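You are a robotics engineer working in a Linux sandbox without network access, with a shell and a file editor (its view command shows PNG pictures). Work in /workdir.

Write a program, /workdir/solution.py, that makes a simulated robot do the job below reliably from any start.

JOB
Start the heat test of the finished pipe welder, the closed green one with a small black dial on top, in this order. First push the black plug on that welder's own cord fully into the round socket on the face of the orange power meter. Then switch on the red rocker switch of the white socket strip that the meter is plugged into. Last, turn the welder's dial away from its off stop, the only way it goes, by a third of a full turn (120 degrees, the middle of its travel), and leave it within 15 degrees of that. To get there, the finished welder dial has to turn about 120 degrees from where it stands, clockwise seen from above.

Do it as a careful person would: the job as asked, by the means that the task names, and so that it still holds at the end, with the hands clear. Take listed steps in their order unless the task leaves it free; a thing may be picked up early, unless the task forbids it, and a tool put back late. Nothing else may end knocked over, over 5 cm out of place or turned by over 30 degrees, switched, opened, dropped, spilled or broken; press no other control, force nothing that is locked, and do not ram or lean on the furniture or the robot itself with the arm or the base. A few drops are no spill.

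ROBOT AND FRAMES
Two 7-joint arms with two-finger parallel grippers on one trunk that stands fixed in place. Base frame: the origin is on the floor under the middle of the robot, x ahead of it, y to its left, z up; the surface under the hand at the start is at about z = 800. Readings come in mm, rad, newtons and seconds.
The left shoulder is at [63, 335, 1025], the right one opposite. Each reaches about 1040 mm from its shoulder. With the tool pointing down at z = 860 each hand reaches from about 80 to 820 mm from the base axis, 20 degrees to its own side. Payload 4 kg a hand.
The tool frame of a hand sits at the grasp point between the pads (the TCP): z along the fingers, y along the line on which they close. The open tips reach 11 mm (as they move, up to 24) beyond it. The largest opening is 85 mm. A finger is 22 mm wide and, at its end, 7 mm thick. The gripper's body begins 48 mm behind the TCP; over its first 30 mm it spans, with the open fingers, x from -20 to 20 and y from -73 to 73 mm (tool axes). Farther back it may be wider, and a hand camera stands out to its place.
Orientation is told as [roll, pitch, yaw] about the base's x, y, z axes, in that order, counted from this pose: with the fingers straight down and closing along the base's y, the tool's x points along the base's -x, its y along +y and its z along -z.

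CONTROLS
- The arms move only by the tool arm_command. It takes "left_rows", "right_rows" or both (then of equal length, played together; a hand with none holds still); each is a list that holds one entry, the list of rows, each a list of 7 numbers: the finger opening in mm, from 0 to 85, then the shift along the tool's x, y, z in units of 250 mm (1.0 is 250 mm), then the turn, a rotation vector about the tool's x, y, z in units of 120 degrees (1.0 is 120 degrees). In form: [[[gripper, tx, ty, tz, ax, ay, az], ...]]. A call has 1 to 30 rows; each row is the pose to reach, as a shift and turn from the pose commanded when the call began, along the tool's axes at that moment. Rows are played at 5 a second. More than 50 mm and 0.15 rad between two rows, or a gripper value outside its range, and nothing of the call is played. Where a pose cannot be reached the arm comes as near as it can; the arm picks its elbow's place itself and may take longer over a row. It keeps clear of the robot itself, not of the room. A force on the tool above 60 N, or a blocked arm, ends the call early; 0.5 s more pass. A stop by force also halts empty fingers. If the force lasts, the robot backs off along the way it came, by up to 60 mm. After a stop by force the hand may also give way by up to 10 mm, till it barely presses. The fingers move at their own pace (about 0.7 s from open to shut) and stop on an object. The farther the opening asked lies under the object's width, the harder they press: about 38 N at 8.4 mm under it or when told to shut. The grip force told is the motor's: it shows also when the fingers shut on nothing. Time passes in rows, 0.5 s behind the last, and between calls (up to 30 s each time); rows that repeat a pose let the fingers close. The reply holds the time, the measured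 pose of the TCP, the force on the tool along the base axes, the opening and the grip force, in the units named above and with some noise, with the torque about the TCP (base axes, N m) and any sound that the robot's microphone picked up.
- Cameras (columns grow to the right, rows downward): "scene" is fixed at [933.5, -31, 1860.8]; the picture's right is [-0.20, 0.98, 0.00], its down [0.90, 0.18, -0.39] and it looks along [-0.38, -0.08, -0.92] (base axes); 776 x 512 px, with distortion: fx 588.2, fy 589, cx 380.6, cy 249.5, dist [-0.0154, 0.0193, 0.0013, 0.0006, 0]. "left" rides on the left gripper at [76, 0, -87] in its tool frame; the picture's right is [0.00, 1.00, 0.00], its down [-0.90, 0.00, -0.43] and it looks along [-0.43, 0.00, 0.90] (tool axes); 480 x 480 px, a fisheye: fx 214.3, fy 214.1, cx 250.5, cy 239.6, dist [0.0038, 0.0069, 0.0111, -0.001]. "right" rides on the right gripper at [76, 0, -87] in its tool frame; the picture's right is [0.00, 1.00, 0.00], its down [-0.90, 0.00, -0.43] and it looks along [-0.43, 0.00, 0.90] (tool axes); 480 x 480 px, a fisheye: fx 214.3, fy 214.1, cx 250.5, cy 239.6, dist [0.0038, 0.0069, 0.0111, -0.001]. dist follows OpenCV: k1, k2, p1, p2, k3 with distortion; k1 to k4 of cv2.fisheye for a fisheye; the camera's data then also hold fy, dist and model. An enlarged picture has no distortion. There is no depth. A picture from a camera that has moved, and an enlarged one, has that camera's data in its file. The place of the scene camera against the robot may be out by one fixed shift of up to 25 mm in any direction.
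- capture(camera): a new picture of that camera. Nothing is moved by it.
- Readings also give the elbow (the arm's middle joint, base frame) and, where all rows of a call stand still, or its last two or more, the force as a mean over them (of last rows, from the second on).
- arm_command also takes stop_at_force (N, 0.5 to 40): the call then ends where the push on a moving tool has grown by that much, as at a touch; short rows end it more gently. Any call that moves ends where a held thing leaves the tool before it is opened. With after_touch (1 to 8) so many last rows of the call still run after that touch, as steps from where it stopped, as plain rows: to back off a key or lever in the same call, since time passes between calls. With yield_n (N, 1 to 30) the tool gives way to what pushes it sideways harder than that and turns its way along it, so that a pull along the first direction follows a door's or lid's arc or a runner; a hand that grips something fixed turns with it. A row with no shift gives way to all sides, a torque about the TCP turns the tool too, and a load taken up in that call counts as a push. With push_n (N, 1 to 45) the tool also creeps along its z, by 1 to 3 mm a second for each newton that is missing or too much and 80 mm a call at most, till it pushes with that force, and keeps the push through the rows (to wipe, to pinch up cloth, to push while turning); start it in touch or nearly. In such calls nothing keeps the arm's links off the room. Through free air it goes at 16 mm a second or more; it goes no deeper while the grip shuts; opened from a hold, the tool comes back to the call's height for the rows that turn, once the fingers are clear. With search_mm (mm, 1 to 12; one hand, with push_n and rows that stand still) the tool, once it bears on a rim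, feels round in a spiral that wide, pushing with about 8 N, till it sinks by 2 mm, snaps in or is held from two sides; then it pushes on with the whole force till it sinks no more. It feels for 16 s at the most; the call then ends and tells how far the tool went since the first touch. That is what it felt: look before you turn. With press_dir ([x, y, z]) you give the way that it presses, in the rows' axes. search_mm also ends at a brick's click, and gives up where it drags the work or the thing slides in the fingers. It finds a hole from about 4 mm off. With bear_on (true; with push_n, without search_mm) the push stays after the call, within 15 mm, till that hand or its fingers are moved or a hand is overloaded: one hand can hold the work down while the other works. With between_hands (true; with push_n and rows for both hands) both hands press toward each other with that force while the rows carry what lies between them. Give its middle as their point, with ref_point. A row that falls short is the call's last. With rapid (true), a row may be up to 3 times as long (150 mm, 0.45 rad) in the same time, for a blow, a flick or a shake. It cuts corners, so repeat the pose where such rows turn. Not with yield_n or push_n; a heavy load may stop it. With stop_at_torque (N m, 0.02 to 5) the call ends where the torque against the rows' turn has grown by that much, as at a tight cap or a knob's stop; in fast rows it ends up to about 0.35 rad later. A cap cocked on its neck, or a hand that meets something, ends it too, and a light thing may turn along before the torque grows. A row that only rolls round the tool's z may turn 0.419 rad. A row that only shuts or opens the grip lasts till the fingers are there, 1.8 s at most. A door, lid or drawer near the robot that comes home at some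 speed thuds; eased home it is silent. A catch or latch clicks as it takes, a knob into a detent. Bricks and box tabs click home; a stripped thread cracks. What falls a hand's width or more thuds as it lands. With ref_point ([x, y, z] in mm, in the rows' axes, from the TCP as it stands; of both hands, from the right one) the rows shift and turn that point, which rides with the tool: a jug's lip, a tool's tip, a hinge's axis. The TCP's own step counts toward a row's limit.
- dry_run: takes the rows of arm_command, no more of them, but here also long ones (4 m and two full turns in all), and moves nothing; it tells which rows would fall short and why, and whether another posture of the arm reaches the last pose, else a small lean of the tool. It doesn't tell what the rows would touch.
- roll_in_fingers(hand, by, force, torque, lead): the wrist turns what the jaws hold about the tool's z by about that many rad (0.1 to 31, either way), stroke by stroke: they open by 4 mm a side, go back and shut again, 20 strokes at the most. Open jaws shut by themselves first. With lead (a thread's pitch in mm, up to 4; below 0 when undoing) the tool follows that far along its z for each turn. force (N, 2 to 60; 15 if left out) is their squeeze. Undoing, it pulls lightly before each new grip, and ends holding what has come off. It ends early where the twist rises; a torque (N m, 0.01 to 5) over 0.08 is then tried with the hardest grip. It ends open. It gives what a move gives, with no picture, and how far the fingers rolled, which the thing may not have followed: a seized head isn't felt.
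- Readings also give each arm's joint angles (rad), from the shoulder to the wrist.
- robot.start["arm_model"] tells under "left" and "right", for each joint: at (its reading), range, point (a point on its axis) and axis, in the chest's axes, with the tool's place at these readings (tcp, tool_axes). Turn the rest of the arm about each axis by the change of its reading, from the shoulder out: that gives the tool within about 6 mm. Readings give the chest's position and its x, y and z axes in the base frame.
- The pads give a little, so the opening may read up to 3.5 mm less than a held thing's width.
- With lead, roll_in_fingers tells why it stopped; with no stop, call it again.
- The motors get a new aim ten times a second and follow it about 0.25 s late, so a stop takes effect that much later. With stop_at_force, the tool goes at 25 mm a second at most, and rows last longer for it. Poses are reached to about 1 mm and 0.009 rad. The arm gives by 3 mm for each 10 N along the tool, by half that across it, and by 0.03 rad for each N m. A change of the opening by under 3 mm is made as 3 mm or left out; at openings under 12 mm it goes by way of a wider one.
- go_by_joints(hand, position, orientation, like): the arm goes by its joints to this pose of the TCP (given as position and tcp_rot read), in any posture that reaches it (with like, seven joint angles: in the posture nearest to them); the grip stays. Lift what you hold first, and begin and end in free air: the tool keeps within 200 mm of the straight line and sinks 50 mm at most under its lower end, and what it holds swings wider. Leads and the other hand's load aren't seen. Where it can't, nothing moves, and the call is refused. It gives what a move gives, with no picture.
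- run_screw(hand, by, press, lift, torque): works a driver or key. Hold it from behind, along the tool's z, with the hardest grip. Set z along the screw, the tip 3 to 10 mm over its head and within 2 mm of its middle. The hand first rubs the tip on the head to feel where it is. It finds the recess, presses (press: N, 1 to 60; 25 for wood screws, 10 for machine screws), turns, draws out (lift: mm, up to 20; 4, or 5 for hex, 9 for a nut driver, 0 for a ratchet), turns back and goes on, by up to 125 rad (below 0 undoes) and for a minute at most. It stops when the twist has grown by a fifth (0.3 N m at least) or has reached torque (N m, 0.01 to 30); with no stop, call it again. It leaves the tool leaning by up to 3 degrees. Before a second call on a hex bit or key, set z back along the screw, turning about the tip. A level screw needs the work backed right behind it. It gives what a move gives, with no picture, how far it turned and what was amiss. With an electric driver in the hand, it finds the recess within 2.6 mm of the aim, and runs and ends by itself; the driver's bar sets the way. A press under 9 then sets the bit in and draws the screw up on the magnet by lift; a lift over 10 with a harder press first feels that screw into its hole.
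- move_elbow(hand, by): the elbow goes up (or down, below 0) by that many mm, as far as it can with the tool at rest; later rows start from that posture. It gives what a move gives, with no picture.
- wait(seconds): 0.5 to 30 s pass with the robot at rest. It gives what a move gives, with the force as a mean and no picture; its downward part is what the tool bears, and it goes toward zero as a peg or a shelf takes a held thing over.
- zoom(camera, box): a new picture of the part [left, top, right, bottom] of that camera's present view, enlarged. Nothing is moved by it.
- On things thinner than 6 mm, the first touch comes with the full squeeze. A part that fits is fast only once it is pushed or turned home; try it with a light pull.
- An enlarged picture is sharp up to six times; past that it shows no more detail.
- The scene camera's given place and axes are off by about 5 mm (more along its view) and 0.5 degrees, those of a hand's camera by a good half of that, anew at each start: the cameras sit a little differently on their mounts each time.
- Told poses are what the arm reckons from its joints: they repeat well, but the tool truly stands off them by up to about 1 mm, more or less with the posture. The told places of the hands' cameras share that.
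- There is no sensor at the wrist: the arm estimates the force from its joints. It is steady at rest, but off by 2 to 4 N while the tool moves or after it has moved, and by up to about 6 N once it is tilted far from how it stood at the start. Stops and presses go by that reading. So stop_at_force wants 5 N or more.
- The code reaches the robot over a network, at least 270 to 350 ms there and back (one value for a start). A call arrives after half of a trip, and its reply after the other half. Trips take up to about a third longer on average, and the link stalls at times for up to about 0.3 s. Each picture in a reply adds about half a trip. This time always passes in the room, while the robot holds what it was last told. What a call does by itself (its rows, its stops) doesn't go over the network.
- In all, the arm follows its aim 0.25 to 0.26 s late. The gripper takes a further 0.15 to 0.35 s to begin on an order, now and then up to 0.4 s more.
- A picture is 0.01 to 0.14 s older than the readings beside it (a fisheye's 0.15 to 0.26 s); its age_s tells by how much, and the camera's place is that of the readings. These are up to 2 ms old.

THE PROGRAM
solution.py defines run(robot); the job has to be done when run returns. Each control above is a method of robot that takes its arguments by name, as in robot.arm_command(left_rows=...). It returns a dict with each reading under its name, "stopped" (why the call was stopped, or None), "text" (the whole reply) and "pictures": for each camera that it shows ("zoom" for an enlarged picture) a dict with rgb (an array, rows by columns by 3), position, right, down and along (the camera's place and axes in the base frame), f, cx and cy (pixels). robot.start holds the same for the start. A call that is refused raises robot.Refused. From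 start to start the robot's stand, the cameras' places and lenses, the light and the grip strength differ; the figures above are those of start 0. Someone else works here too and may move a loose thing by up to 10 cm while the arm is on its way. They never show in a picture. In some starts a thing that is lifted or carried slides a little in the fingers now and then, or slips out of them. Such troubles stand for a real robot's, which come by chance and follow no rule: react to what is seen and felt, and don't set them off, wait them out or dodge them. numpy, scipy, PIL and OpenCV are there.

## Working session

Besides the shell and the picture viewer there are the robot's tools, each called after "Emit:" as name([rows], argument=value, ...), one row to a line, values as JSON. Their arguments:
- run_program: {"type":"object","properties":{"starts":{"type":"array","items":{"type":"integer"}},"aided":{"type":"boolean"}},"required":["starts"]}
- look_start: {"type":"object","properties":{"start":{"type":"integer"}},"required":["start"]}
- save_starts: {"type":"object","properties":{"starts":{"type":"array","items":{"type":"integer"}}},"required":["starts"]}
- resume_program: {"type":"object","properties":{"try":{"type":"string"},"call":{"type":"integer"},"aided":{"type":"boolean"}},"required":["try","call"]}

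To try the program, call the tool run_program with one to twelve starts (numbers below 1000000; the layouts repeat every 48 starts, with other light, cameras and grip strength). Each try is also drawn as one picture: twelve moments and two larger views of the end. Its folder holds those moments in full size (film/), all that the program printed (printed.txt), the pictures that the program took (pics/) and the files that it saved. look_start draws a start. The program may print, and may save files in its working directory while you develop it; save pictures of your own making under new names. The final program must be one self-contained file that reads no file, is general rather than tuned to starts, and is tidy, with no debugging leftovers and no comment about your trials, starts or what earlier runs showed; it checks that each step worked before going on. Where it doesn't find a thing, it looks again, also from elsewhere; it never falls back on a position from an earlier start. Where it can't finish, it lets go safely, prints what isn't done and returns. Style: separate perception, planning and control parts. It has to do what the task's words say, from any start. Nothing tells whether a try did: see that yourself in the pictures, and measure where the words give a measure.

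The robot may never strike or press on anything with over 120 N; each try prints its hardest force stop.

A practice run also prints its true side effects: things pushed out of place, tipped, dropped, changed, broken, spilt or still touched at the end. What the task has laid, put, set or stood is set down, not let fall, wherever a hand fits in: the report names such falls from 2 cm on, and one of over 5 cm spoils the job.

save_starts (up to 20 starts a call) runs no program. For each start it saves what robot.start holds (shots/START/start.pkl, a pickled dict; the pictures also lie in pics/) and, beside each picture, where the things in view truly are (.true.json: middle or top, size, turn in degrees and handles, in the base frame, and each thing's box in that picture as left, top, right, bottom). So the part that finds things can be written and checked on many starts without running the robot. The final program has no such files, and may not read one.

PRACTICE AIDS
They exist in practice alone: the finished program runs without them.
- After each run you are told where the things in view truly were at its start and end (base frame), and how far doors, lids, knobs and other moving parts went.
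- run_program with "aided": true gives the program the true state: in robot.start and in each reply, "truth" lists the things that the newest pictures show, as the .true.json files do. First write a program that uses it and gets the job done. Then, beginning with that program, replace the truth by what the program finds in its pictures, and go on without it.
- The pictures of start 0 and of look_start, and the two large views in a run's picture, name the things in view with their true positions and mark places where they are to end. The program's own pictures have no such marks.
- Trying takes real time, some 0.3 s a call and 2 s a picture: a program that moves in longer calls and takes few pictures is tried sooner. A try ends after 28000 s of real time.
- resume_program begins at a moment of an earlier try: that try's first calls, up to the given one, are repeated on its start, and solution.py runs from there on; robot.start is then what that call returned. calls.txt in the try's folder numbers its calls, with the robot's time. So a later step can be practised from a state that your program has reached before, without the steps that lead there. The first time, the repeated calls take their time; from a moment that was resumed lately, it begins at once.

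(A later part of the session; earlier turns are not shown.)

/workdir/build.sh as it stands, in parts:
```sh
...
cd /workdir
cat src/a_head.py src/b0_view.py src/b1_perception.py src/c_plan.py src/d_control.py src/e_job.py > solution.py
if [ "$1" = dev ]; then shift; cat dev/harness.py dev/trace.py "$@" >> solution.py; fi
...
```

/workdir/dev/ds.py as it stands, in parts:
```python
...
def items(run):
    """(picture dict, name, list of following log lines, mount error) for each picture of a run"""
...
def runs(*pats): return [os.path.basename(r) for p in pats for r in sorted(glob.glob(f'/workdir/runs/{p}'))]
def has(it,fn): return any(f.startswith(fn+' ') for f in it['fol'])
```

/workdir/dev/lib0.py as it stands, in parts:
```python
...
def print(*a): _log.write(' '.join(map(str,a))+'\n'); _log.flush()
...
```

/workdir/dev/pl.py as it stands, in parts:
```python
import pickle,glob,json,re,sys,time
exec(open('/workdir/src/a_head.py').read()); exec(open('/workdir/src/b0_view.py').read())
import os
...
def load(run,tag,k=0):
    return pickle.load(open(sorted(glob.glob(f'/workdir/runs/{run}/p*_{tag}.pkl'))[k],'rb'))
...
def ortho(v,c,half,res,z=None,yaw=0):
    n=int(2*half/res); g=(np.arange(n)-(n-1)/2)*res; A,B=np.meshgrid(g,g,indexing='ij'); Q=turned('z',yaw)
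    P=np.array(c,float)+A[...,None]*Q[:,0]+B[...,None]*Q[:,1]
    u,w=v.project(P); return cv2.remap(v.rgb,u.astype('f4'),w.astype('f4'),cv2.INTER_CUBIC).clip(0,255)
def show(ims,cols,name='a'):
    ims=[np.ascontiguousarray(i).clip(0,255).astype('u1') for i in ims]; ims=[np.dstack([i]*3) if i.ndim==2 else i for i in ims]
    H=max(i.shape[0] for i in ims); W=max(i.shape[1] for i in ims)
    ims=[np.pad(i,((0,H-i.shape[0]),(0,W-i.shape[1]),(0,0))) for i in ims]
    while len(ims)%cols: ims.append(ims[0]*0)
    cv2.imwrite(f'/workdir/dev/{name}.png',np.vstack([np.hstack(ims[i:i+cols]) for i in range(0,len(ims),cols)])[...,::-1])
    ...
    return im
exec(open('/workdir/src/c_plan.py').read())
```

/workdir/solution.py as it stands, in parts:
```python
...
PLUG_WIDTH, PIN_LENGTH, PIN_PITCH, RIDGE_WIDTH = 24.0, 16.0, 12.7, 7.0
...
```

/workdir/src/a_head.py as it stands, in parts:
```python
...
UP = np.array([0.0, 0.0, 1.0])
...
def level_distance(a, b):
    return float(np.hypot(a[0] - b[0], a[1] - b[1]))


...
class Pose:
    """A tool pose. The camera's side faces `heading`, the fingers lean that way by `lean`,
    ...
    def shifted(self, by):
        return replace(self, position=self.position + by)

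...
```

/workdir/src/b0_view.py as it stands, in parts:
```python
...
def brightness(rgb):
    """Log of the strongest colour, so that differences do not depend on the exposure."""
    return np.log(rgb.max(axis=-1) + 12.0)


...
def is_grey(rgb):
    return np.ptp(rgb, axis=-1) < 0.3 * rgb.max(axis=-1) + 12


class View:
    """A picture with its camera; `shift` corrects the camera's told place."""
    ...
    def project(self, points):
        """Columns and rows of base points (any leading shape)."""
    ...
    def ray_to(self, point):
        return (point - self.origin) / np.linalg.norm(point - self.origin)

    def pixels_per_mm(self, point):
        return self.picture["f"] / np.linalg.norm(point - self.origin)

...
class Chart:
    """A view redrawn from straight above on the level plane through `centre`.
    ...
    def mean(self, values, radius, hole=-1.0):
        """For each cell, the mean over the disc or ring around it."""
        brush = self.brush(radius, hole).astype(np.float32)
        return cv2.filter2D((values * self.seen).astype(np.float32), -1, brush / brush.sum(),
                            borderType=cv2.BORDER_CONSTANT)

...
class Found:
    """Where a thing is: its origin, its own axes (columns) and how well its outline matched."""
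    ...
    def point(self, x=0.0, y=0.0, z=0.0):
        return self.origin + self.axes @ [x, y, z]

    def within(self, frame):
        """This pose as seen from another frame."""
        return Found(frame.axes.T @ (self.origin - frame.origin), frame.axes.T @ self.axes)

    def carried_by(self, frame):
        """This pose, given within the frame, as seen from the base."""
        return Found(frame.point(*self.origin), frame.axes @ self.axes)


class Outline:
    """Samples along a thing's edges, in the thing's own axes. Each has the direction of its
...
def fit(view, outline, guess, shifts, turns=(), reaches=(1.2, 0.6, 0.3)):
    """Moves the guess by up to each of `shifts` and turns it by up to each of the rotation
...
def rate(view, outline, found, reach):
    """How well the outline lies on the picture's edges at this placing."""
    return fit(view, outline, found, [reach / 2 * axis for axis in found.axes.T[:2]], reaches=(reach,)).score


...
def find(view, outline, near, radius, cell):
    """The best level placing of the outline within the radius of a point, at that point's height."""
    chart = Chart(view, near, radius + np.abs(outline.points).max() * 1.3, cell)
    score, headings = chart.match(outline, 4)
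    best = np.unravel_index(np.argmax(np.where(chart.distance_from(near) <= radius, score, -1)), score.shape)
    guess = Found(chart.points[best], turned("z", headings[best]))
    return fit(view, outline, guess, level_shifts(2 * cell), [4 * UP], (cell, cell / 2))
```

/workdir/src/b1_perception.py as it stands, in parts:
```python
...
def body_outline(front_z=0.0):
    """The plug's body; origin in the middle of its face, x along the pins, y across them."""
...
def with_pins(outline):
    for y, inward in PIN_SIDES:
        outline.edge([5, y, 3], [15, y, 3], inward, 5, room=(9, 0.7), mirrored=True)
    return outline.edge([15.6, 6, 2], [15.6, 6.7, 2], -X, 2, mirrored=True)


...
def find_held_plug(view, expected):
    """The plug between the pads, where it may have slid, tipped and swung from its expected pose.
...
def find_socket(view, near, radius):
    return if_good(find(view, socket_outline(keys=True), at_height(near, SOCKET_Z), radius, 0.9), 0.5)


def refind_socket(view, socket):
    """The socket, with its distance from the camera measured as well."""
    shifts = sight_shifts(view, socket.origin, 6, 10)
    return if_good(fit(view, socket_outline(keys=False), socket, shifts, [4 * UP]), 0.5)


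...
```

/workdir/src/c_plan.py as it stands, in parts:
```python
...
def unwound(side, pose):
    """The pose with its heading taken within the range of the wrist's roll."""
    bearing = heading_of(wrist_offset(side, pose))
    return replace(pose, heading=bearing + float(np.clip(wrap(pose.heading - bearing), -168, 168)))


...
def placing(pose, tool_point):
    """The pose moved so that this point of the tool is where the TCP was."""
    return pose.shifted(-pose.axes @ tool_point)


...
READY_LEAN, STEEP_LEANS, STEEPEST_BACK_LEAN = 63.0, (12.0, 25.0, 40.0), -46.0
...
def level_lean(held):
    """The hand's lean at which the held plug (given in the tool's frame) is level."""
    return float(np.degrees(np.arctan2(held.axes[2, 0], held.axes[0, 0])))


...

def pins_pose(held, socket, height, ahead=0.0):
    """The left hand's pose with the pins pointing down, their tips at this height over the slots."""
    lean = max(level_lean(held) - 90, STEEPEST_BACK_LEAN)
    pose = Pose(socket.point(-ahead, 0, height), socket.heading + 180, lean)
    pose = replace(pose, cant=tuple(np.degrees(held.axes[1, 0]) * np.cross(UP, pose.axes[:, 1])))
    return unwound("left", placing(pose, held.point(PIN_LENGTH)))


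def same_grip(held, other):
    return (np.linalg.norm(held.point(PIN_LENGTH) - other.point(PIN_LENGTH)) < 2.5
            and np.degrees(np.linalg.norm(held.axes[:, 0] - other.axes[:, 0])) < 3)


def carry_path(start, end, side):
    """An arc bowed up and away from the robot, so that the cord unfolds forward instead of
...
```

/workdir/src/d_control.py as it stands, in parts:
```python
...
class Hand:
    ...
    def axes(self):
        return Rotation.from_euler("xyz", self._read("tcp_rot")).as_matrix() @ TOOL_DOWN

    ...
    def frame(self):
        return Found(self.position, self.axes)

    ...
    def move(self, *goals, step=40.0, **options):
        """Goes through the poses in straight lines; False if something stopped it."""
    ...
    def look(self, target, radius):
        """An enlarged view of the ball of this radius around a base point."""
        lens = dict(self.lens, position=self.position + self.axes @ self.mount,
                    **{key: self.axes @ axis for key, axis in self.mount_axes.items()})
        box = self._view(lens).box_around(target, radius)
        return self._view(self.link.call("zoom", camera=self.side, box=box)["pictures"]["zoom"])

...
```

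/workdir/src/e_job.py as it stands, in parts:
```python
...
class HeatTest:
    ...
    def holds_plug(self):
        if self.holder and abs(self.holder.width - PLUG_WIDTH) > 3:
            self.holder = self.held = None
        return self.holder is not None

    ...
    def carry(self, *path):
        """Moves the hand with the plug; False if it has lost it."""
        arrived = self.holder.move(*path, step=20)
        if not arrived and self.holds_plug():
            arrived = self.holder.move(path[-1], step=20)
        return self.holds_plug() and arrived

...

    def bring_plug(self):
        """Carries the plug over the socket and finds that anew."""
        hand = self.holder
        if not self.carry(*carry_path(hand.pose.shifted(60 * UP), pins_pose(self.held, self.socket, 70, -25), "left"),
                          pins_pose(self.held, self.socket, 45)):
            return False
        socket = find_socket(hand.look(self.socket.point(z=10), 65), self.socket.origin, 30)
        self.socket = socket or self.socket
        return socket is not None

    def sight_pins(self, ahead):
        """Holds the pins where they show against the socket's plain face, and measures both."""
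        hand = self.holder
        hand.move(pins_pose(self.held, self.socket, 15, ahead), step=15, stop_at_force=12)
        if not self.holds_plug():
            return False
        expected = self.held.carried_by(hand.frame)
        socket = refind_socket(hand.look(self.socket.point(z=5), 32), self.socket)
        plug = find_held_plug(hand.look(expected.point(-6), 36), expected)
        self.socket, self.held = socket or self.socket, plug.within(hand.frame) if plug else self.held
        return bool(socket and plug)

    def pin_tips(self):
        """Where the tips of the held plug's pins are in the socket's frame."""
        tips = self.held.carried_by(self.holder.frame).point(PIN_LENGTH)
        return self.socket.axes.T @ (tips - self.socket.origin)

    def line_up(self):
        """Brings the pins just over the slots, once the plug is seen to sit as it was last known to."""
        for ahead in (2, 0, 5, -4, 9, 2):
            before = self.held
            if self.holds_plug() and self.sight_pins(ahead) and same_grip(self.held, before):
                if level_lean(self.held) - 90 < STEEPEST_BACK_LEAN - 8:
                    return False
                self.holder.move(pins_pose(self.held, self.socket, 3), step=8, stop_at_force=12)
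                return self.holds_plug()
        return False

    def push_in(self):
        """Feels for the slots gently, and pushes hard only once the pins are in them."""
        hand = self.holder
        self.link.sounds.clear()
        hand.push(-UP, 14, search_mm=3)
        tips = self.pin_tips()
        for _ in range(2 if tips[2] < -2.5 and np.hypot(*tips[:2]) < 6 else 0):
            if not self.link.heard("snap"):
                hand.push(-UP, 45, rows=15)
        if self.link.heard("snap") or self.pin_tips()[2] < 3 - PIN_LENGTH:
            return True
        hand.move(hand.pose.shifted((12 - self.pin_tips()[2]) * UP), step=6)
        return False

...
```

```bash
cd /workdir && python - <<'E'
p='src/c_plan.py'; s=open(p).read()
a=s.index('def pins_pose'); b=s.index('def same_grip')
s=s[:a]+'''def sighting_pose(held, socket, height, ahead=0.0):
    """The left hand's pose with the pins' tips at this height over the slots, or ahead of them.
    At this lean its camera sees the pins against the socket's plain face."""
    pose = Pose(socket.point(-ahead, 0, height), socket.heading + 180, READY_LEAN - 90)
    return unwound("left", placing(pose, held.point(PIN_LENGTH)))


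def plugging_pose(held, socket):
    """The left hand's pose with the pins straight and just over the slots, if it can lean that far."""
    lean = level_lean(held) - 90
    if lean < STEEPEST_BACK_LEAN - 8:
        return None
    pose = Pose(socket.point(z=3), socket.heading + 180, max(lean, STEEPEST_BACK_LEAN))
    pose = replace(pose, cant=tuple(np.degrees(held.axes[1, 0]) * np.cross(UP, pose.axes[:, 1])))
    return unwound("left", placing(pose, held.point(PIN_LENGTH)))


'''+s[b:]
open(p,'w').write(s)
p='src/b0_view.py'; s=open(p).read()
s=s.replace("return Found(frame.axes.T @ (self.origin - frame.origin), frame.axes.T @ self.axes)","return Found(frame.axes.T @ (self.origin - frame.origin), frame.axes.T @ self.axes, self.score)")
open(p,'w').write(s)
p='src/e_job.py'; s=open(p).read()
a=s.index('    def bring_plug'); b=s.index('    def pin_tips')
s=s[:a]+'''    def bring_plug(self):
        """Carries the plug over the socket and finds that anew."""
        hand = self.holder
        path = carry_path(hand.pose.shifted(60 * UP), sighting_pose(self.held, self.socket, 70, -25), "left")
        if not self.carry(*path, sighting_pose(self.held, self.socket, 45)):
            return False
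        socket = find_socket(hand.look(self.socket.point(z=10), 65), self.socket.origin, 30)
        self.socket = socket or self.socket
        return socket is not None

    def sight_pins(self, ahead):
        """Holds the pins over the socket and measures both; gives the plug's pose in the tool's frame."""
        hand = self.holder
        hand.move(sighting_pose(self.held, self.socket, 14, ahead), step=15, stop_at_force=12)
        expected = self.held.carried_by(hand.frame)
        self.socket = refind_socket(hand.look(self.socket.point(z=5), 32), self.socket) or self.socket
        plug = find_held_plug(hand.look(expected.point(-6), 36), expected)
        return plug and plug.within(hand.frame)

'''+s[b:]
a=s.index('    def line_up'); b=s.index('    def push_in')
s=s[:a]+'''    def line_up(self):
        """Looks at how the plug sits in the fingers until two results agree, then brings it over the slots."""
        known = [self.held]
        for ahead in (5, 8, 2, 11):
            plug = self.sight_pins(ahead)
            if not self.holds_plug():
                return False
            if plug and any(same_grip(plug, other) for other in known):
                self.held = plug
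                break
            known += [plug] if plug else []
            self.held = max(known, key=lambda held: held.score)
        pose = plugging_pose(self.held, self.socket)
        if pose:
            self.holder.move(pose, step=8, stop_at_force=12)
        return pose is not None and self.holds_plug()

'''+s[b:]
open(p,'w').write(s)
E
cat > dev/t_lost.py <<'E'
exec(open('/workdir/dev/ds.py').read())
ims=[]
for r in runs('022_start24','024*','025_start33','021_start13'):
    for it in items(r):
        t=it['truth'].get('finished welder plug')
        if not(t and has(it,'find_plug')): continue
        v=it['view'](); c=np.array(t['centre'],float); u,w=v.project(c)
        if not(30<u<450 and 30<w<450): continue
        if abs(c[2]-808)<1.5 and 'None' not in it['fol'][0]: continue
        print(len(ims),r,it['name'],it['fresh'],it['stage'],c,t.get('tilt'),t.get('turn'),it['fol'][0],round(v.pixels_per_mm(c),1))
        ims.append(ortho(v,c,55,0.4)*1.3)
show(ims,6)
E
python dev/t_lost.py
```

```text
0 022_start24 p061_left_ True lay_down [ 764. -160.  814.] 69 None find_plug None 2.1
1 022_start24 p074_right_ True search_plug [ 764. -160.  814.] 69 None find_plug None 0.5
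2 022_start24 p078_right_ True search_plug [ 764. -160.  814.] 69 None find_plug None 0.9
3 022_start24 p083_right_ True search_plug [ 764. -160.  814.] 69 None find_plug None 0.5
4 022_start24 p124_right_ True search_plug [ 764. -160.  814.] 69 None find_plug None 0.2
5 022_start24 p125_right_ True search_plug [ 764. -160.  814.] 69 None find_plug None 0.2
6 022_start24 p126_right_ True search_plug [ 764. -160.  814.] 69 None find_plug None 0.2
7 022_start24 p129_right_ True search_plug [ 764. -160.  814.] 69 None find_plug None 0.2
8 022_start24 p131_right_ True search_plug [ 764. -160.  814.] 69 None find_plug None 0.4
9 022_start24 p132_right_ True search_plug [ 764. -160.  814.] 69 None find_plug None 0.4
10 022_start24 p133_right_ True search_plug [ 764. -160.  814.] 69 None find_plug None 0.4
11 022_start24 p134_right_ True search_plug [ 764. -160.  814.] 69 None find_plug None 0.4
12 022_start24 p135_right_ True search_plug [ 764. -160.  814.] 69 None find_plug None 0.5
13 022_start24 p137_right_ True search_plug [ 764. -160.  814.] 69 None find_plug None 0.5
14 024_start0 p048_right_ True search_plug [ 756. -197.  808.] 90 None find_plug None 0.9
15 024_start0 p049_right_ True search_plug [ 756. -197.  808.] 90 None find_plug None 0.4
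16 024_start0 p052_right_ True is_other_plug [ 756. -197.  808.] 90 None find_plug None 0.5
17 024_start1 p048_right_ False search_plug [ 710. -141.  812.] 94 None find_plug None 0.2
18 024_start1 p053_right_ False search_plug [ 710. -141.  812.] 94 None find_plug None 0.5
19 024_start1 p057_right_ False search_plug [ 710. -141.  812.] 94 None find_plug None 0.5
20 024_start1 p060_right_ False search_plug [ 710. -141.  812.] 94 None find_plug None 0.6
21 024_start1 p065_left_ False search_plug [ 710. -141.  812.] 94 None find_plug None 0.4
22 024_start1 p066_left_ False search_plug [ 710. -141.  812.] 94 None find_plug None 0.5
23 024_start1 p067_left_ False search_plug [ 710. -141.  812.] 94 None find_plug None 0.4
24 024_start1 p068_left_ False search_plug [ 710. -141.  812.] 94 None find_plug None 0.4
25 024_start1 p069_left_ False search_plug [ 710. -141.  812.] 94 None find_plug [ 720.9 -126.4  808. ] h 15.7 score 0.51 0.4
26 024_start1 p073_right_ True look_over [ 710. -141.  812.] 94 None find_plug [ 721.5 -136.2  808. ] h 22.9 score 0.65 1.7
27 024_start1 p075_right_ True grasp [ 710. -141.  812.] 94 None find_plug [ 720.1 -137.8  808. ] h 23.0 score 0.59 4.8
28 024_start1 p088_right_ False search_plug [ 710. -122.  813.] 94 None find_plug None 0.5
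29 024_start1 p089_right_ False search_plug [ 710. -122.  813.] 94 None find_plug None 0.5
30 024_start1 p096_right_ False search_plug [ 710. -122.  813.] 94 None find_plug [651.7  72.7 808. ] h 54.5 score 0.56 0.5
31 024_start1 p101_left_ False is_other_plug [ 710. -122.  813.] 94 None find_plug [659.9 -23.3 808. ] h -97.1 score 0.50 0.8
32 024_start1 p105_right_ True look_over [ 710. -122.  813.] 94 None find_plug None 1.7
33 024_start1 p110_right_ False search_plug [ 710. -122.  813.] 94 None find_plug None 0.2
34 024_start1 p113_right_ False search_plug [ 710. -122.  813.] 94 None find_plug None 0.2
35 024_start1 p115_right_ False search_plug [ 710. -122.  813.] 94 None find_plug None 0.5
36 024_start1 p118_right_ False search_plug [ 710. -122.  813.] 94 None find_plug None 0.5
37 024_start1 p123_right_ False search_plug [ 710. -122.  813.] 94 None find_plug None 0.5
38 024_start1 p127_left_ False search_plug [ 710. -122.  813.] 94 None find_plug None 0.8
39 024_start1 p128_left_ False search_plug [ 710. -122.  813.] 94 None find_plug None 0.4
40 024_start1 p129_left_ False search_plug [ 710. -122.  813.] 94 None find_plug None 0.4
41 024_start1 p130_left_ False search_plug [ 710. -122.  813.] 94 None find_plug None 0.5
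42 024_start1 p131_left_ False search_plug [ 710. -122.  813.] 94 None find_plug [ 708.6 -108.   808. ] h 83.1 score 0.52 0.4
43 024_start1 p135_right_ True look_over [ 710. -122.  813.] 94 None find_plug [ 720.8 -117.2  808. ] h 30.6 score 0.71 1.8
44 024_start1 p137_right_ True grasp [ 710. -122.  813.] 94 None find_plug [ 718.  -117.6  808. ] h 30.5 score 0.61 4.8
45 024_start1 p150_right_ False search_plug [ 717. -131.  808.] 90 None find_plug None 0.5
46 024_start1 p162_left_ False is_other_plug [ 717. -131.  808.] 90 None find_plug None 0.5
47 024_start1 p163_left_ False is_other_plug [ 717. -131.  808.] 90 None find_plug None 0.4
48 024_start1 p164_left_ False is_other_plug [ 717. -131.  808.] 90 None find_plug None 0.4
49 024_start1 p165_left_ False is_other_plug [ 717. -131.  808.] 90 None find_plug None 0.4
50 024_start1 p166_left_ False is_other_plug [ 717. -131.  808.] 90 None find_plug None 0.7
51 024_start1 p168_left_ False is_other_plug [ 717. -131.  808.] 90 None find_plug None 0.4
52 024_start1 p169_left_ False is_other_plug [ 717. -131.  808.] 90 None find_plug None 0.7
53 024_start1 p182_right_ False is_other_plug [ 717. -131.  808.] 90 None find_plug None 1.7
54 024_start1 p183_right_ False is_other_plug [ 717. -131.  808.] 90 None find_plug None 1.5
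55 024_start1 p201_right_ False search_plug [ 710. -119.  808.] 90 None find_plug None 0.5
56 024_start1 p204_right_ False search_plug [ 710. -119.  808.] 90 None find_plug None 0.5
57 024_start1 p215_left_ False is_other_plug [ 710. -119.  808.] 90 None find_plug None 0.7
58 024_start1 p216_left_ False is_other_plug [ 710. -119.  808.] 90 None find_plug None 0.4
59 024_start1 p237_right_ False search_plug [ 704. -111.  808.] 90 None find_plug None 0.5
60 024_start1 p238_right_ False search_plug [ 704. -111.  808.] 90 None find_plug None 0.5
61 024_start1 p240_right_ False search_plug [ 704. -111.  808.] 90 None find_plug None 0.5
62 024_start1 p242_right_ False search_plug [ 704. -111.  808.] 90 None find_plug None 0.5
63 024_start1 p254_right_ True grasp [ 704. -111.  808.] 90 None find_plug None 4.6
64 024_start1 p260_right_ False search_plug [ 704. -111.  808.] 90 None find_plug None 0.2
65 024_start1 p262_right_ False search_plug [ 704. -111.  808.] 90 None find_plug None 0.4
66 024_start1 p264_right_ False search_plug [ 704. -111.  808.] 90 None find_plug None 0.5
67 024_start1 p267_right_ False search_plug [ 704. -111.  808.] 90 None find_plug None 0.5
68 024_start1 p271_right_ False search_plug [ 704. -111.  808.] 90 None find_plug None 0.5
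69 024_start1 p276_left_ False search_plug [ 704. -111.  808.] 90 None find_plug None 0.5
70 024_start1 p277_left_ False search_plug [ 704. -111.  808.] 90 None find_plug None 0.5
71 024_start1 p278_left_ False search_plug [ 704. -111.  808.] 90 None find_plug None 0.4
72 024_start1 p285_right_ True grasp [ 704. -111.  808.] 90 None find_plug None 4.7
73 024_start1 p293_right_ False search_plug [ 704. -111.  808.] 90 None find_plug None 0.5
74 024_start1 p299_right_ False search_plug [ 704. -111.  808.] 90 None find_plug None 0.5
75 024_start1 p307_left_ False is_other_plug [ 704. -111.  808.] 90 None find_plug None 0.4
76 024_start1 p314_right_ True grasp [ 704. -111.  808.] 90 None find_plug None 4.7
77 024_start1 p324_right_ False search_plug [ 704. -111.  808.] 90 None find_plug None 0.5
78 024_start1 p325_right_ False search_plug [ 704. -111.  808.] 90 None find_plug None 0.5
79 024_start1 p328_right_ False search_plug [ 704. -111.  808.] 90 None find_plug None 0.5
80 024_start1 p330_right_ False search_plug [ 704. -111.  808.] 90 None find_plug None 0.5
81 024_start1 p336_left_ False search_plug [ 704. -111.  808.] 90 None find_plug None 0.4
82 024_start1 p343_right_ True grasp [ 704. -111.  808.] 90 None find_plug None 4.7
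83 024_start1 p354_right_ False search_plug [ 704. -111.  808.] 90 None find_plug None 0.5
84 024_start1 p356_right_ False search_plug [ 704. -111.  808.] 90 None find_plug None 0.5
85 024_start1 p358_right_ False search_plug [ 704. -111.  808.] 90 None find_plug None 0.5
86 024_start1 p371_right_ True grasp [ 704. -111.  808.] 90 None find_plug None 4.7
87 024_start2 p061_right_ False search_plug [723. -31. 814.] 90 None find_plug None 0.2
88 024_start2 p063_right_ False search_plug [723. -31. 814.] 90 None find_plug None 0.2
89 024_start2 p066_right_ False search_plug [723. -31. 814.] 90 None find_plug None 0.5
90 024_start2 p068_right_ False search_plug [723. -31. 814.] 90 None find_plug None 0.4
91 024_start2 p070_right_ False search_plug [723. -31. 814.] 90 None find_plug None 0.4
92 024_start2 p073_right_ False search_plug [723. -31. 814.] 90 None find_plug None 0.5
93 024_start2 p074_right_ False search_plug [723. -31. 814.] 90 None find_plug None 0.4
94 024_start2 p086_left_ True search_plug [723. -31. 814.] 90 None find_plug None 1.0
95 024_start2 p088_left_ True search_plug [723. -31. 814.] 90 None find_plug [732.4 -27.4 808. ] h 31.9 score 0.54 0.5
96 024_start2 p092_right_ True look_over [723. -31. 814.] 90 None find_plug None 1.7
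97 024_start2 p099_right_ False search_plug [723. -31. 814.] 90 None find_plug [376.8 407.7 808. ] h 107.6 score 0.57 0.2
98 024_start2 p101_right_ False search_plug [723. -31. 814.] 90 None find_plug None 0.2
99 024_start2 p102_right_ False search_plug [723. -31. 814.] 90 None find_plug None 0.5
100 024_start2 p106_right_ False search_plug [723. -31. 814.] 90 None find_plug None 0.4
101 024_start2 p107_right_ False search_plug [723. -31. 814.] 90 None find_plug None 0.4
102 024_start2 p109_right_ False search_plug [723. -31. 814.] 90 None find_plug None 0.5
103 024_start2 p110_right_ False search_plug [723. -31. 814.] 90 None find_plug None 0.5
104 024_start2 p117_left_ True search_plug [723. -31. 814.] 90 None find_plug None 1.0
105 024_start2 p120_left_ True search_plug [723. -31. 814.] 90 None find_plug [732.6 -27.4 808. ] h 31.7 score 0.54 0.5
106 024_start2 p124_right_ True look_over [723. -31. 814.] 90 None find_plug None 1.7
107 024_start2 p135_right_ False search_plug [723. -31. 814.] 90 None find_plug None 0.4
108 024_start2 p136_right_ False search_plug [723. -31. 814.] 90 None find_plug None 0.5
109 024_start2 p137_right_ False search_plug [723. -31. 814.] 90 None find_plug None 0.4
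110 024_start2 p138_right_ False search_plug [723. -31. 814.] 90 None find_plug None 0.6
111 024_start2 p140_right_ False search_plug [723. -31. 814.] 90 None find_plug None 0.4
112 024_start2 p141_right_ False search_plug [723. -31. 814.] 90 None find_plug None 0.5
113 024_start2 p142_right_ False search_plug [723. -31. 814.] 90 None find_plug None 0.5
114 024_start2 p151_left_ True search_plug [723. -31. 814.] 90 None find_plug None 0.5
115 024_start2 p154_left_ True search_plug [723. -31. 814.] 90 None find_plug [732.5 -27.6 808. ] h 31.9 score 0.55 0.5
116 024_start2 p158_right_ True look_over [723. -31. 814.] 90 None find_plug None 1.7
117 024_start2 p166_right_ False search_plug [723. -31. 814.] 90 None find_plug None 0.4
118 024_start2 p167_right_ False search_plug [723. -31. 814.] 90 None find_plug None 0.2
119 024_start2 p171_right_ False search_plug [723. -31. 814.] 90 None find_plug None 0.5
120 024_start2 p172_right_ False search_plug [723. -31. 814.] 90 None find_plug [768.8 218.  808. ] h 89.1 score 0.54 0.6
121 024_start2 p174_right_ False search_plug [723. -31. 814.] 90 None find_plug None 0.5
122 024_start2 p175_right_ False search_plug [723. -31. 814.] 90 None find_plug None 0.4
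123 024_start2 p188_left_ True search_plug [723. -31. 814.] 90 None find_plug None 1.1
124 024_start2 p190_left_ True search_plug [723. -31. 814.] 90 None find_plug [732.5 -27.2 808. ] h 31.6 score 0.53 0.5
125 024_start2 p194_right_ True look_over [723. -31. 814.] 90 None find_plug None 1.7
126 024_start2 p200_right_ False search_plug [723. -31. 814.] 90 None find_plug [377.1 406.7 808. ] h 107.3 score 0.53 0.2
127 024_start2 p203_right_ False search_plug [723. -31. 814.] 90 None find_plug [377.1 406.6 808. ] h 107.4 score 0.54 0.2
128 024_start2 p205_right_ False search_plug [723. -31. 814.] 90 None find_plug None 0.2
129 024_start2 p207_right_ False search_plug [723. -31. 814.] 90 None find_plug None 0.5
130 024_start2 p208_right_ False search_plug [723. -31. 814.] 90 None find_plug None 0.4
131 024_start2 p211_right_ False search_plug [723. -31. 814.] 90 None find_plug None 0.5
132 024_start2 p212_right_ False search_plug [723. -31. 814.] 90 None find_plug None 0.4
133 024_start2 p223_left_ True search_plug [723. -31. 814.] 90 None find_plug None 1.0
134 024_start2 p225_left_ True search_plug [723. -31. 814.] 90 None find_plug [732.5 -27.1 808. ] h 31.6 score 0.54 0.5
135 024_start2 p228_left_ True is_other_plug [723. -31. 814.] 90 None find_plug None 0.5
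136 024_start2 p229_left_ True is_other_plug [723. -31. 814.] 90 None find_plug None 0.8
137 024_start2 p268_right_ False is_other_plug [723. -31. 814.] 90 None find_plug None 0.2
138 024_start2 p270_right_ False is_other_plug [723. -31. 814.] 90 None find_plug None 0.2
139 024_start2 p272_right_ False is_other_plug [723. -31. 814.] 90 None find_plug None 0.4
140 024_start2 p273_right_ False is_other_plug [723. -31. 814.] 90 None find_plug None 0.5
141 024_start2 p274_right_ False is_other_plug [723. -31. 814.] 90 None find_plug None 0.2
142 024_start2 p276_right_ False is_other_plug [723. -31. 814.] 90 None find_plug None 0.3
143 024_start2 p278_right_ False is_other_plug [723. -31. 814.] 90 None find_plug None 0.4
144 024_start2 p279_right_ False is_other_plug [723. -31. 814.] 90 None find_plug None 0.8
145 024_start2 p280_right_ False is_other_plug [723. -31. 814.] 90 None find_plug None 0.4
146 024_start3 p048_right_ True search_plug [736.  67. 815.] 90 None find_plug [424.1 406.8 808. ] h 105.9 score 0.51 0.2
147 024_start3 p049_right_ True search_plug [736.  67. 815.] 90 None find_plug None 0.2
148 024_start3 p052_right_ True search_plug [736.  67. 815.] 90 None find_plug None 0.4
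149 024_start3 p053_right_ True search_plug [736.  67. 815.] 90 None find_plug None 0.4
150 024_start3 p056_right_ True search_plug [736.  67. 815.] 90 None find_plug [585.2 116.2 808. ] h 105.8 score 0.58 0.4
151 024_start3 p057_right_ True is_other_plug [736.  67. 815.] 90 None find_plug None 0.6
152 024_start3 p058_right_ True is_other_plug [736.  67. 815.] 90 None find_plug None 0.5
153 024_start3 p060_right_ True is_other_plug [736.  67. 815.] 90 None find_plug None 0.4
154 024_start3 p069_left_ True is_other_plug [736.  67. 815.] 90 None find_plug None 0.9
155 024_start3 p071_left_ True is_other_plug [736.  67. 815.] 90 None find_plug [733.6 -31.1 808. ] h -80.2 score 0.53 0.6
156 024_start3 p074_left_ True look_over [736.  67. 815.] 90 None find_plug None 2.1
157 024_start3 p082_right_ True search_plug [736.  67. 815.] 90 None find_plug [606.8 151.7 808. ] h 133.8 score 0.54 0.4
158 024_start3 p083_right_ True is_other_plug [736.  67. 815.] 90 None find_plug None 0.5
159 024_start3 p084_right_ True is_other_plug [736.  67. 815.] 90 None find_plug None 0.4
160 024_start3 p087_right_ True is_other_plug [736.  67. 815.] 90 None find_plug None 0.6
161 024_start3 p088_right_ True is_other_plug [736.  67. 815.] 90 None find_plug None 0.4
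162 024_start3 p089_right_ True is_other_plug [736.  67. 815.] 90 None find_plug None 0.5
163 024_start3 p090_right_ True is_other_plug [736.  67. 815.] 90 None find_plug [743.5  77.9 808. ] h 46.7 score 0.54 0.5
164 024_start3 p093_right_ True look_over [736.  67. 815.] 90 None find_plug [744.8  75.7 808. ] h 46.8 score 0.67 1.9
165 024_start3 p095_right_ True grasp [736.  67. 815.] 90 None find_plug [742.5  74.2 808. ] h 46.9 score 0.62 4.9
166 024_start4 p055_right_ True search_plug [ 616. -535.  551.] 12 None find_plug None 0.9
167 024_start4 p057_right_ True search_plug [ 616. -535.  551.] 12 None find_plug None 0.9
168 024_start4 p060_right_ True search_plug [ 616. -535.  551.] 12 None find_plug None 0.8
169 024_start4 p062_right_ True search_plug [ 616. -535.  551.] 12 None find_plug None 0.9
170 024_start4 p068_left_ True search_plug [ 616. -535.  551.] 12 None find_plug None 0.5
171 024_start4 p069_left_ True search_plug [ 616. -535.  551.] 12 None find_plug None 0.4
172 024_start4 p070_left_ True search_plug [ 616. -535.  551.] 12 None find_plug None 0.4
173 024_start4 p071_left_ True search_plug [ 616. -535.  551.] 12 None find_plug None 0.2
174 024_start4 p072_left_ True search_plug [ 616. -535.  551.] 12 None find_plug None 0.4
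175 024_start4 p095_left_ True search_plug [ 616. -535.  551.] 12 None find_plug None 0.6
176 024_start4 p097_left_ True search_plug [ 616. -535.  551.] 12 None find_plug None 0.5
177 024_start4 p099_left_ True search_plug [ 616. -535.  551.] 12 None find_plug None 0.5
178 024_start4 p101_left_ True search_plug [ 616. -535.  551.] 12 None find_plug None 0.6
179 024_start4 p106_left_ True search_plug [ 616. -535.  551.] 12 None find_plug None 0.6
180 024_start4 p123_right_ True search_plug [ 616. -535.  551.] 12 None find_plug None 1.0
181 024_start5 p049_right_ False search_plug [543. 234. 865.] 90 None find_plug None 0.2
182 024_start5 p050_right_ False search_plug [543. 234. 865.] 90 None find_plug None 0.2
183 024_start5 p051_right_ False search_plug [543. 234. 865.] 90 None find_plug None 0.2
184 024_start5 p052_right_ False search_plug [543. 234. 865.] 90 None find_plug None 0.7
185 024_start5 p053_right_ False search_plug [543. 234. 865.] 90 None find_plug None 0.2
186 024_start5 p055_right_ False search_plug [543. 234. 865.] 90 None find_plug [427.5 369.3 808. ] h 106.8 score 0.51 0.2
187 024_start5 p057_right_ False search_plug [543. 234. 865.] 90 None find_plug None 0.7
188 024_start5 p058_right_ False search_plug [543. 234. 865.] 90 None find_plug [538.9 338.  808. ] h 88.8 score 0.55 0.3
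189 024_start5 p066_right_ False search_plug [543. 234. 865.] 90 None find_plug None 0.2
190 024_start5 p067_right_ False search_plug [543. 234. 865.] 90 None find_plug None 0.2
191 024_start5 p068_right_ False search_plug [543. 234. 865.] 90 None find_plug None 0.7
192 024_start5 p070_right_ False search_plug [543. 234. 865.] 90 None find_plug None 0.2
193 024_start5 p071_right_ False search_plug [543. 234. 865.] 90 None find_plug [427.3 369.6 808. ] h 107.1 score 0.51 0.2
194 024_start5 p072_right_ False search_plug [543. 234. 865.] 90 None find_plug [539.2 338.4 808. ] h 88.3 score 0.56 0.3
195 024_start5 p080_right_ False search_plug [543. 234. 865.] 90 None find_plug None 0.2
196 024_start5 p081_right_ False search_plug [543. 234. 865.] 90 None find_plug None 0.2
197 024_start5 p082_right_ False search_plug [543. 234. 865.] 90 None find_plug None 0.2
198 024_start5 p085_right_ False search_plug [543. 234. 865.] 90 None find_plug None 0.2
199 024_start5 p088_right_ False search_plug [543. 234. 865.] 90 None find_plug None 0.2
200 024_start5 p089_right_ False search_plug [543. 234. 865.] 90 None find_plug [539.5 338.5 808. ] h 88.3 score 0.56 0.3
201 024_start5 p097_right_ False search_plug [543. 234. 865.] 90 None find_plug None 0.2
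202 024_start5 p098_right_ False search_plug [543. 234. 865.] 90 None find_plug None 0.2
203 024_start5 p099_right_ False search_plug [543. 234. 865.] 90 None find_plug None 0.2
204 024_start5 p100_right_ False search_plug [543. 234. 865.] 90 None find_plug None 0.7
205 024_start5 p101_right_ False search_plug [543. 234. 865.] 90 None find_plug None 0.2
206 024_start5 p103_right_ False search_plug [543. 234. 865.] 90 None find_plug [426.1 369.  808. ] h 106.2 score 0.50 0.2
207 024_start5 p105_right_ False search_plug [543. 234. 865.] 90 None find_plug [539.1 338.3 808. ] h 88.5 score 0.56 0.3
208 024_start5 p113_right_ False search_plug [543. 234. 865.] 90 None find_plug None 0.2
209 024_start5 p114_right_ False search_plug [543. 234. 865.] 90 None find_plug None 0.2
210 024_start5 p115_right_ False search_plug [543. 234. 865.] 90 None find_plug None 0.7
211 024_start5 p116_right_ False search_plug [543. 234. 865.] 90 None find_plug None 0.2
212 024_start5 p118_right_ False search_plug [543. 234. 865.] 90 None find_plug [427.1 368.9 808. ] h 106.6 score 0.55 0.2
213 024_start5 p119_right_ False search_plug [543. 234. 865.] 90 None find_plug None 0.2
214 024_start5 p121_right_ False search_plug [543. 234. 865.] 90 None find_plug None 0.3
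215 024_start5 p123_right_ False search_plug [543. 234. 865.] 90 None find_plug None 0.2
216 024_start5 p124_right_ False search_plug [543. 234. 865.] 90 None find_plug None 0.3
217 024_start5 p126_right_ False search_plug [543. 234. 865.] 90 None find_plug None 0.7
218 024_start5 p133_left_ True search_plug [543. 234. 865.] 90 None find_plug None 1.8
219 024_start5 p134_left_ True search_plug [543. 234. 865.] 90 None find_plug None 2.4
220 024_start5 p135_left_ True search_plug [543. 234. 865.] 90 None find_plug None 2.0
221 024_start5 p136_left_ True search_plug [543. 234. 865.] 90 None find_plug None 2.2
222 024_start5 p138_left_ True search_plug [543. 234. 865.] 90 None find_plug None 1.9
223 024_start5 p147_right_ False search_plug [543. 234. 865.] 90 None find_plug None 0.2
224 024_start5 p148_right_ False search_plug [543. 234. 865.] 90 None find_plug None 0.2
225 024_start5 p154_right_ False search_plug [543. 234. 865.] 90 None find_plug None 1.1
226 024_start5 p155_right_ False search_plug [543. 234. 865.] 90 None find_plug None 1.2
227 024_start5 p156_right_ False search_plug [543. 234. 865.] 90 None find_plug None 1.5
228 024_start5 p160_right_ False search_plug [543. 234. 865.] 90 None find_plug None 1.3
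229 024_start5 p176_left_ True search_plug [543. 234. 865.] 90 None find_plug None 1.9
230 024_start5 p177_left_ True search_plug [543. 234. 865.] 90 None find_plug None 1.9
231 025_start33 p097_left_ True lay_down [ 717. -171.  815.] 65 None find_plug None 2.4
232 025_start33 p106_right_ False search_plug [ 719. -166.  815.] 64 None find_plug None 0.5
233 025_start33 p107_right_ False search_plug [ 719. -166.  815.] 64 None find_plug None 0.6
234 025_start33 p111_right_ False search_plug [ 719. -166.  815.] 64 None find_plug None 0.5
235 025_start33 p113_right_ False search_plug [ 719. -166.  815.] 64 None find_plug None 0.5
236 025_start33 p114_right_ False search_plug [ 719. -166.  815.] 64 None find_plug [587.7  68.7 808. ] h 105.8 score 0.60 0.5
237 025_start33 p116_right_ False is_other_plug [ 719. -166.  815.] 64 None find_plug None 0.4
238 021_start13 p046_right_ False search_plug [ 652. -225.  808.] 90 None find_plug None 0.5
239 021_start13 p047_right_ False search_plug [ 652. -225.  808.] 90 None find_plug None 1.0
```

View /workdir/dev/a.png

```text
read_image /workdir/dev/a.png failed: ret.returncode=1, ret.stderr=b'convert: the picture is 1650x11000 pixels; each side may be at most 4096\n'
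```

```bash
cd /workdir && cat > dev/t_lost.py <<'E'
exec(open('/workdir/dev/ds.py').read())
CASES=[('022_start24','p061'),('022_start24','p078'),('024_start1','p073'),('024_start1','p075'),('024_start1','p254'),('024_start2','p092'),('024_start2','p086'),('024_start3','p093'),('024_start5','p134'),('024_start5','p156'),('025_start33','p097'),('025_start33','p107')]
def case(r,n): return next(it for it in items(r) if it['name'].startswith(n))
if __name__=='__main__':
    ims=[]
    for r,n in CASES:
        it=case(r,n); c=np.array(it['truth']['finished welder plug']['centre'],float); ims.append(ortho(it['view'](),c,65,0.4)*1.3)
    show(ims,4)
E
python dev/t_lost.py
```

```text
(no output)
```

View /workdir/dev/a.png

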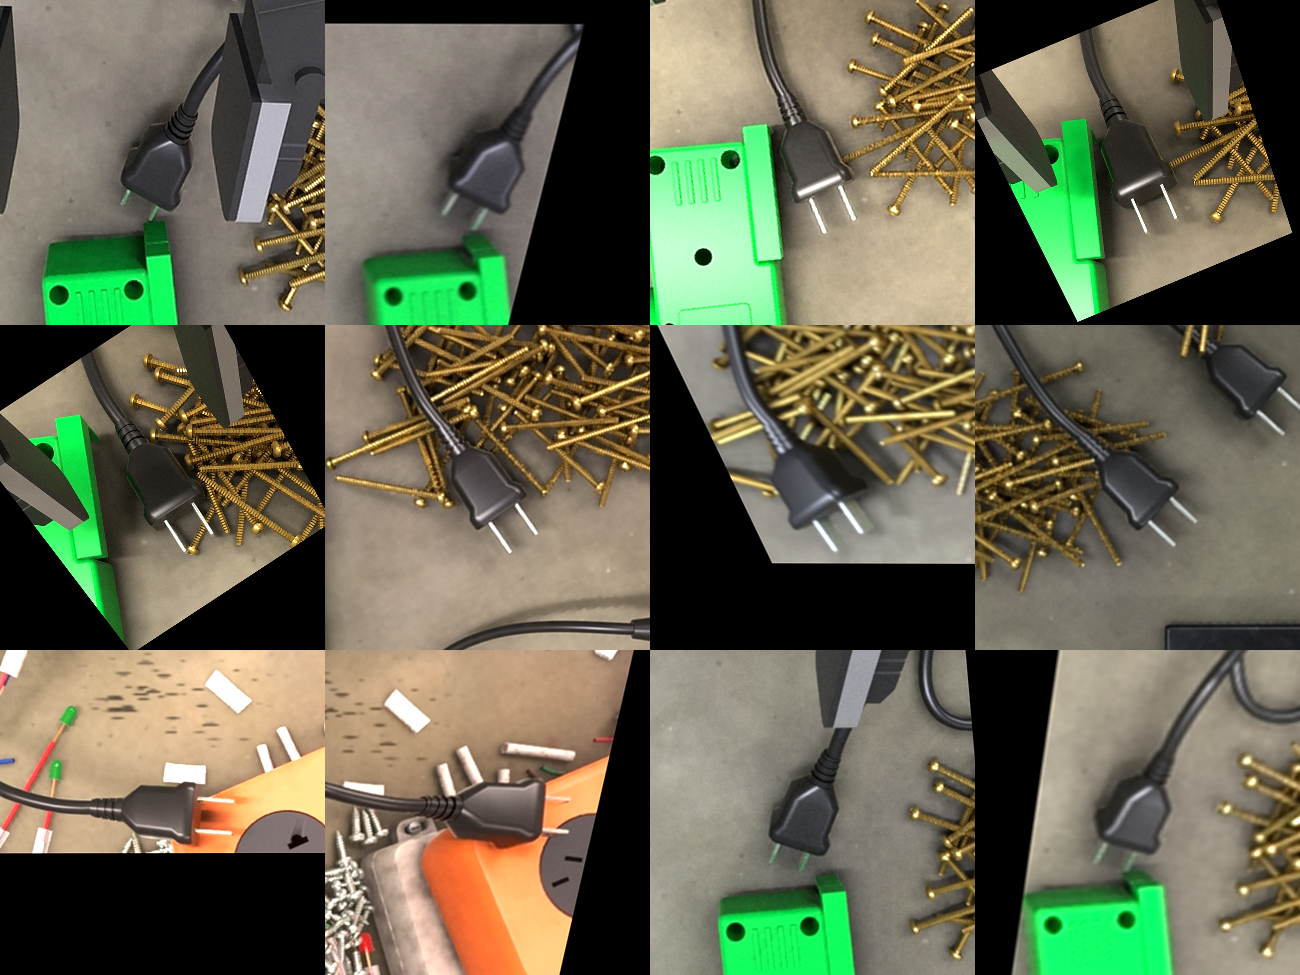

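```bash
cd /workdir && cat > dev/mk_plugset.py <<'E'
exec(open('/workdir/dev/ds.py').read())
out=[]; seen=set()
for r in runs('021*','022*','023*','024*','025*'):
    for it in items(r):
        if not has(it,'find_plug'): continue
        v=it['view'](); t=it['truth'].get('finished welder plug'); z=it['z']
        d=v.axes.T@[(239.5-z['cx'])/z['f'],(239.5-z['cy'])/z['f'],1]; near=v.origin+d*(808-v.origin[2])/d[2]
        rad={'look_over':60,'grasp':20,'lay_down':50}.get(it['stage'],75)
        if not t or d[2]>-0.05: continue
        c=np.array(t['centre'],float); ray=v.ray_to(c); c8=c+ray*(808-c[2])/ray[2]; u,w=v.project(c); s=v.pixels_per_mm(c)
        pos=level_distance(c8,near)<rad-8 and min(u,w,480-u,480-w)>28*s and c[2]>790
        key=(r,it['h'],tuple(np.round(near/25)),tuple(np.round(v.origin/40)),tuple(np.round(c/8)))
        if key in seen: continue
        seen.add(key); out.append(dict(run=r,name=it['name'],stage=it['stage'],near=near,rad=rad,c=c,c8=c8,tilt=t.get('tilt'),pos=pos,me=it['frame'].axes@it['me'],old=it['fol'][0]))
pickle.dump(out,open('/workdir/dev/plugset.pkl','wb')); print(len(out),sum(o['pos'] for o in out))
E
python dev/mk_plugset.py
cat > dev/t_plug2.py <<'E'
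exec(open('/workdir/dev/pl.py').read())
from multiprocessing import Pool
D=pickle.load(open('/workdir/dev/plugset.pkl','rb'))
def vw(o): return View(pickle.load(open(f"/workdir/runs/{o['run']}/{o['name']}.pkl",'rb')),o['me'])
def feats(view,plug):
    ch=Chart(view,plug.point(-14,0,6),30,0.8,plug.heading); n=len(ch.rgb)//2
    core=ch.rgb[n-9:n+10,n-7:n+8]; b=brightness(core)
    return np.median(brightness(ch.rgb))-np.median(b), np.percentile(b,75)-np.percentile(b,25), is_grey(core).mean(), np.median(np.hypot(*np.gradient(b)))
def one(o):
    view=vw(o); near,radius=o['near'],o['rad']
    rough = find(view, with_pins(body_outline()), near, radius, 0.8)
    front_z = 7.0 if view.ray_to(rough.origin) @ rough.axes[:, 0] > 0 else -7.0
    plug = fit(view, with_pins(body_outline(front_z)), rough,[6 * rough.axes[:, 0], 1.5 * rough.axes[:, 1]], [4 * UP], (0.8, 0.4))
    parts = rate(view, body_outline(front_z), plug, 0.8), rate(view, with_pins(Outline()), plug, 0.6)
    return level_distance(plug.point(-12),o['c8']),*parts,*feats(view,plug),*plug.origin[:2]
if __name__=='__main__':
    with Pool(2) as P: R=np.array(P.map(one,D))
    np.save('/tmp/R.npy',R); np.set_printoptions(precision=2)
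    pos=np.array([o['pos'] for o in D]); hit=R[:,0]<14
    print('pos',pos.sum(),'hit',(pos&hit).sum())
    for nm,m in(('true',hit),('false',~hit&(R[:,1]>0.45))):
        print(nm,m.sum()); print(np.percentile(R[m][:,1:7],[0,2,10,50,90,98,100],axis=0))
E
time python dev/t_plug2.py
```

```text
674 223
pos 223 hit 222
true 226
[[ 0.22  0.15 -0.15  0.04  1.    0.01]
 [ 0.4   0.39 -0.08  0.05  1.    0.01]
 [ 0.5   0.64 -0.02  0.07  1.    0.02]
 [ 0.73  0.83  0.54  0.16  1.    0.03]
 [ 0.82  0.92  0.75  0.39  1.    0.05]
 [ 0.85  0.94  0.8   0.42  1.    0.06]
 [ 0.85  0.95  0.9   0.43  1.    0.06]]
false 204
[[ 0.45 -0.11 -0.5   0.03  0.01  0.01]
 [ 0.46 -0.02 -0.07  0.03  0.07  0.01]
 [ 0.46  0.01  0.06  0.05  0.57  0.02]
 [ 0.53  0.12  0.56  0.33  1.    0.07]
 [ 0.69  0.35  0.9   0.83  1.    0.19]
 [ 0.75  0.46  1.15  1.06  1.    0.31]
 [ 0.76  0.68  1.68  1.14  1.    0.37]]
real	5m12.398s
user	10m0.562s
sys	0m7.488s
```

```bash
cd /workdir && cat > dev/t_p3.py <<'E'
exec(open('/workdir/dev/pl.py').read())
D=pickle.load(open('/workdir/dev/plugset.pkl','rb')); R=np.load('/tmp/R.npy'); np.set_printoptions(precision=2)
hit=R[:,0]<14; m=R[:,1:3].mean(1)
print('low true')
for k in np.argsort(m):
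    if hit[k] and m[k]<0.6: o=D[k]; print(k,o['run'][:3],o['run'][9:],o['name'][:7],o['stage'][:6],int(o['pos']),o['c'][2],o['tilt'],R[k,:7])
print('high false'); n=0
for k in np.argsort(-m):
    if not hit[k] and R[k,6]<0.075 and R[k,5]>0.9 and n<22: n+=1; o=D[k]; print(k,o['run'][:3],o['run'][9:],o['name'][:7],int(o['pos']),R[k])
E
python dev/t_p3.py
```

```text
low true
566 024 5 p135_le search 1 865.0 90 [3.13 0.58 0.15 0.77 0.18 1.   0.03]
237 024 1 p127_le search 1 813.0 94 [13.71  0.38  0.51  0.85  0.15  1.    0.03]
345 024 2 p068_ri search 1 814.0 90 [4.03 0.58 0.35 0.54 0.14 1.   0.02]
347 024 2 p070_ri search 0 814.0 90 [4.19 0.56 0.38 0.54 0.2  1.   0.02]
451 024 3 p052_ri search 1 815.0 90 [5.2  0.67 0.32 0.72 0.07 1.   0.02]
362 024 2 p092_ri look_o 1 814.0 90 [4.62 0.26 0.77 0.39 0.14 1.   0.03]
452 024 3 p053_ri search 0 815.0 90 [4.73 0.67 0.38 0.72 0.04 1.   0.02]
469 024 3 p084_ri is_oth 1 815.0 90 [4.54 0.67 0.39 0.74 0.04 1.   0.02]
458 024 3 p060_ri is_oth 0 815.0 90 [5.08 0.65 0.43 0.73 0.05 1.   0.02]
310 024 1 p254_ri grasp 1 808.0 90 [0.99 0.22 0.94 0.59 0.07 1.   0.02]
high false
471 024 3 p093_ri 1 [ 62.4    0.43   0.81   0.46   0.17   1.     0.03 699.9  119.84]
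183 024 0 p052_ri 0 [258.04   0.54   0.54   0.78   0.04   1.     0.01 749.54  69.73]
180 024 0 p049_ri 0 [257.96   0.55   0.49   0.78   0.03   1.     0.01 749.27  69.65]
399 024 2 p223_le 0 [172.57   0.26   0.67   0.49   0.31   1.     0.02 648.11 121.59]
357 024 2 p084_le 0 [172.68   0.27   0.66   0.5    0.34   1.     0.03 647.78 121.4 ]
392 024 2 p186_le 0 [166.25   0.34   0.57   0.53   0.19   1.     0.04 644.08 114.13]
568 024 5 p137_le 0 [225.85   0.38   0.52   0.55   0.16   1.     0.03 695.24  65.16]
312 024 1 p260_ri 0 [ 409.59    0.76    0.11    0.53    0.34    1.      0.05  346.11 -301.62]
192 024 1 p048_ri 0 [ 415.26    0.75    0.12    0.5     0.28    1.      0.04  347.12 -353.01]
226 024 1 p110_ri 0 [ 425.43    0.75    0.12    0.45    0.27    1.      0.04  347.47 -353.84]
248 024 1 p150_ri 0 [172.7    0.46   0.4    0.84   0.2    1.     0.06 768.31  46.22]
105 022 24 p130_ri 0 [424.82   0.69   0.17   0.57   0.49   0.97   0.07 451.53 116.77]
301 024 1 p238_ri 0 [157.65   0.46   0.39   0.87   0.18   1.     0.07 768.26  45.38]
376 024 2 p141_ri 0 [110.97   0.46   0.39   0.89   0.27   1.     0.05 766.18  88.56]
215 024 1 p088_ri 0 [167.03   0.48   0.35   0.85   0.3    0.94   0.07 769.08  49.02]
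559 024 5 p121_ri 0 [403.8    0.53   0.29   0.78   0.19   1.     0.04 820.2   42.42]
416 024 2 p246_ri 0 [ 367.42    0.3     0.52    1.17    1.15    1.      0.04  711.33 -396.07]
182 024 0 p051_ri 0 [257.27   0.49   0.33   0.63   0.34   1.     0.06 871.11  45.81]
314 024 1 p262_ri 0 [160.7    0.57   0.25   0.9    0.25   0.97   0.06 762.79  48.82]
658 025 33 p116_ri 0 [219.97   0.56   0.26   0.66   0.33   0.93   0.06 821.52  44.14]
316 024 1 p268_ri 0 [490.88   0.57   0.24   0.55   0.13   0.95   0.03 459.05 301.37]
423 024 2 p256_le 0 [559.71   0.26   0.55   0.04   0.09   1.     0.02 547.18 492.24]
```

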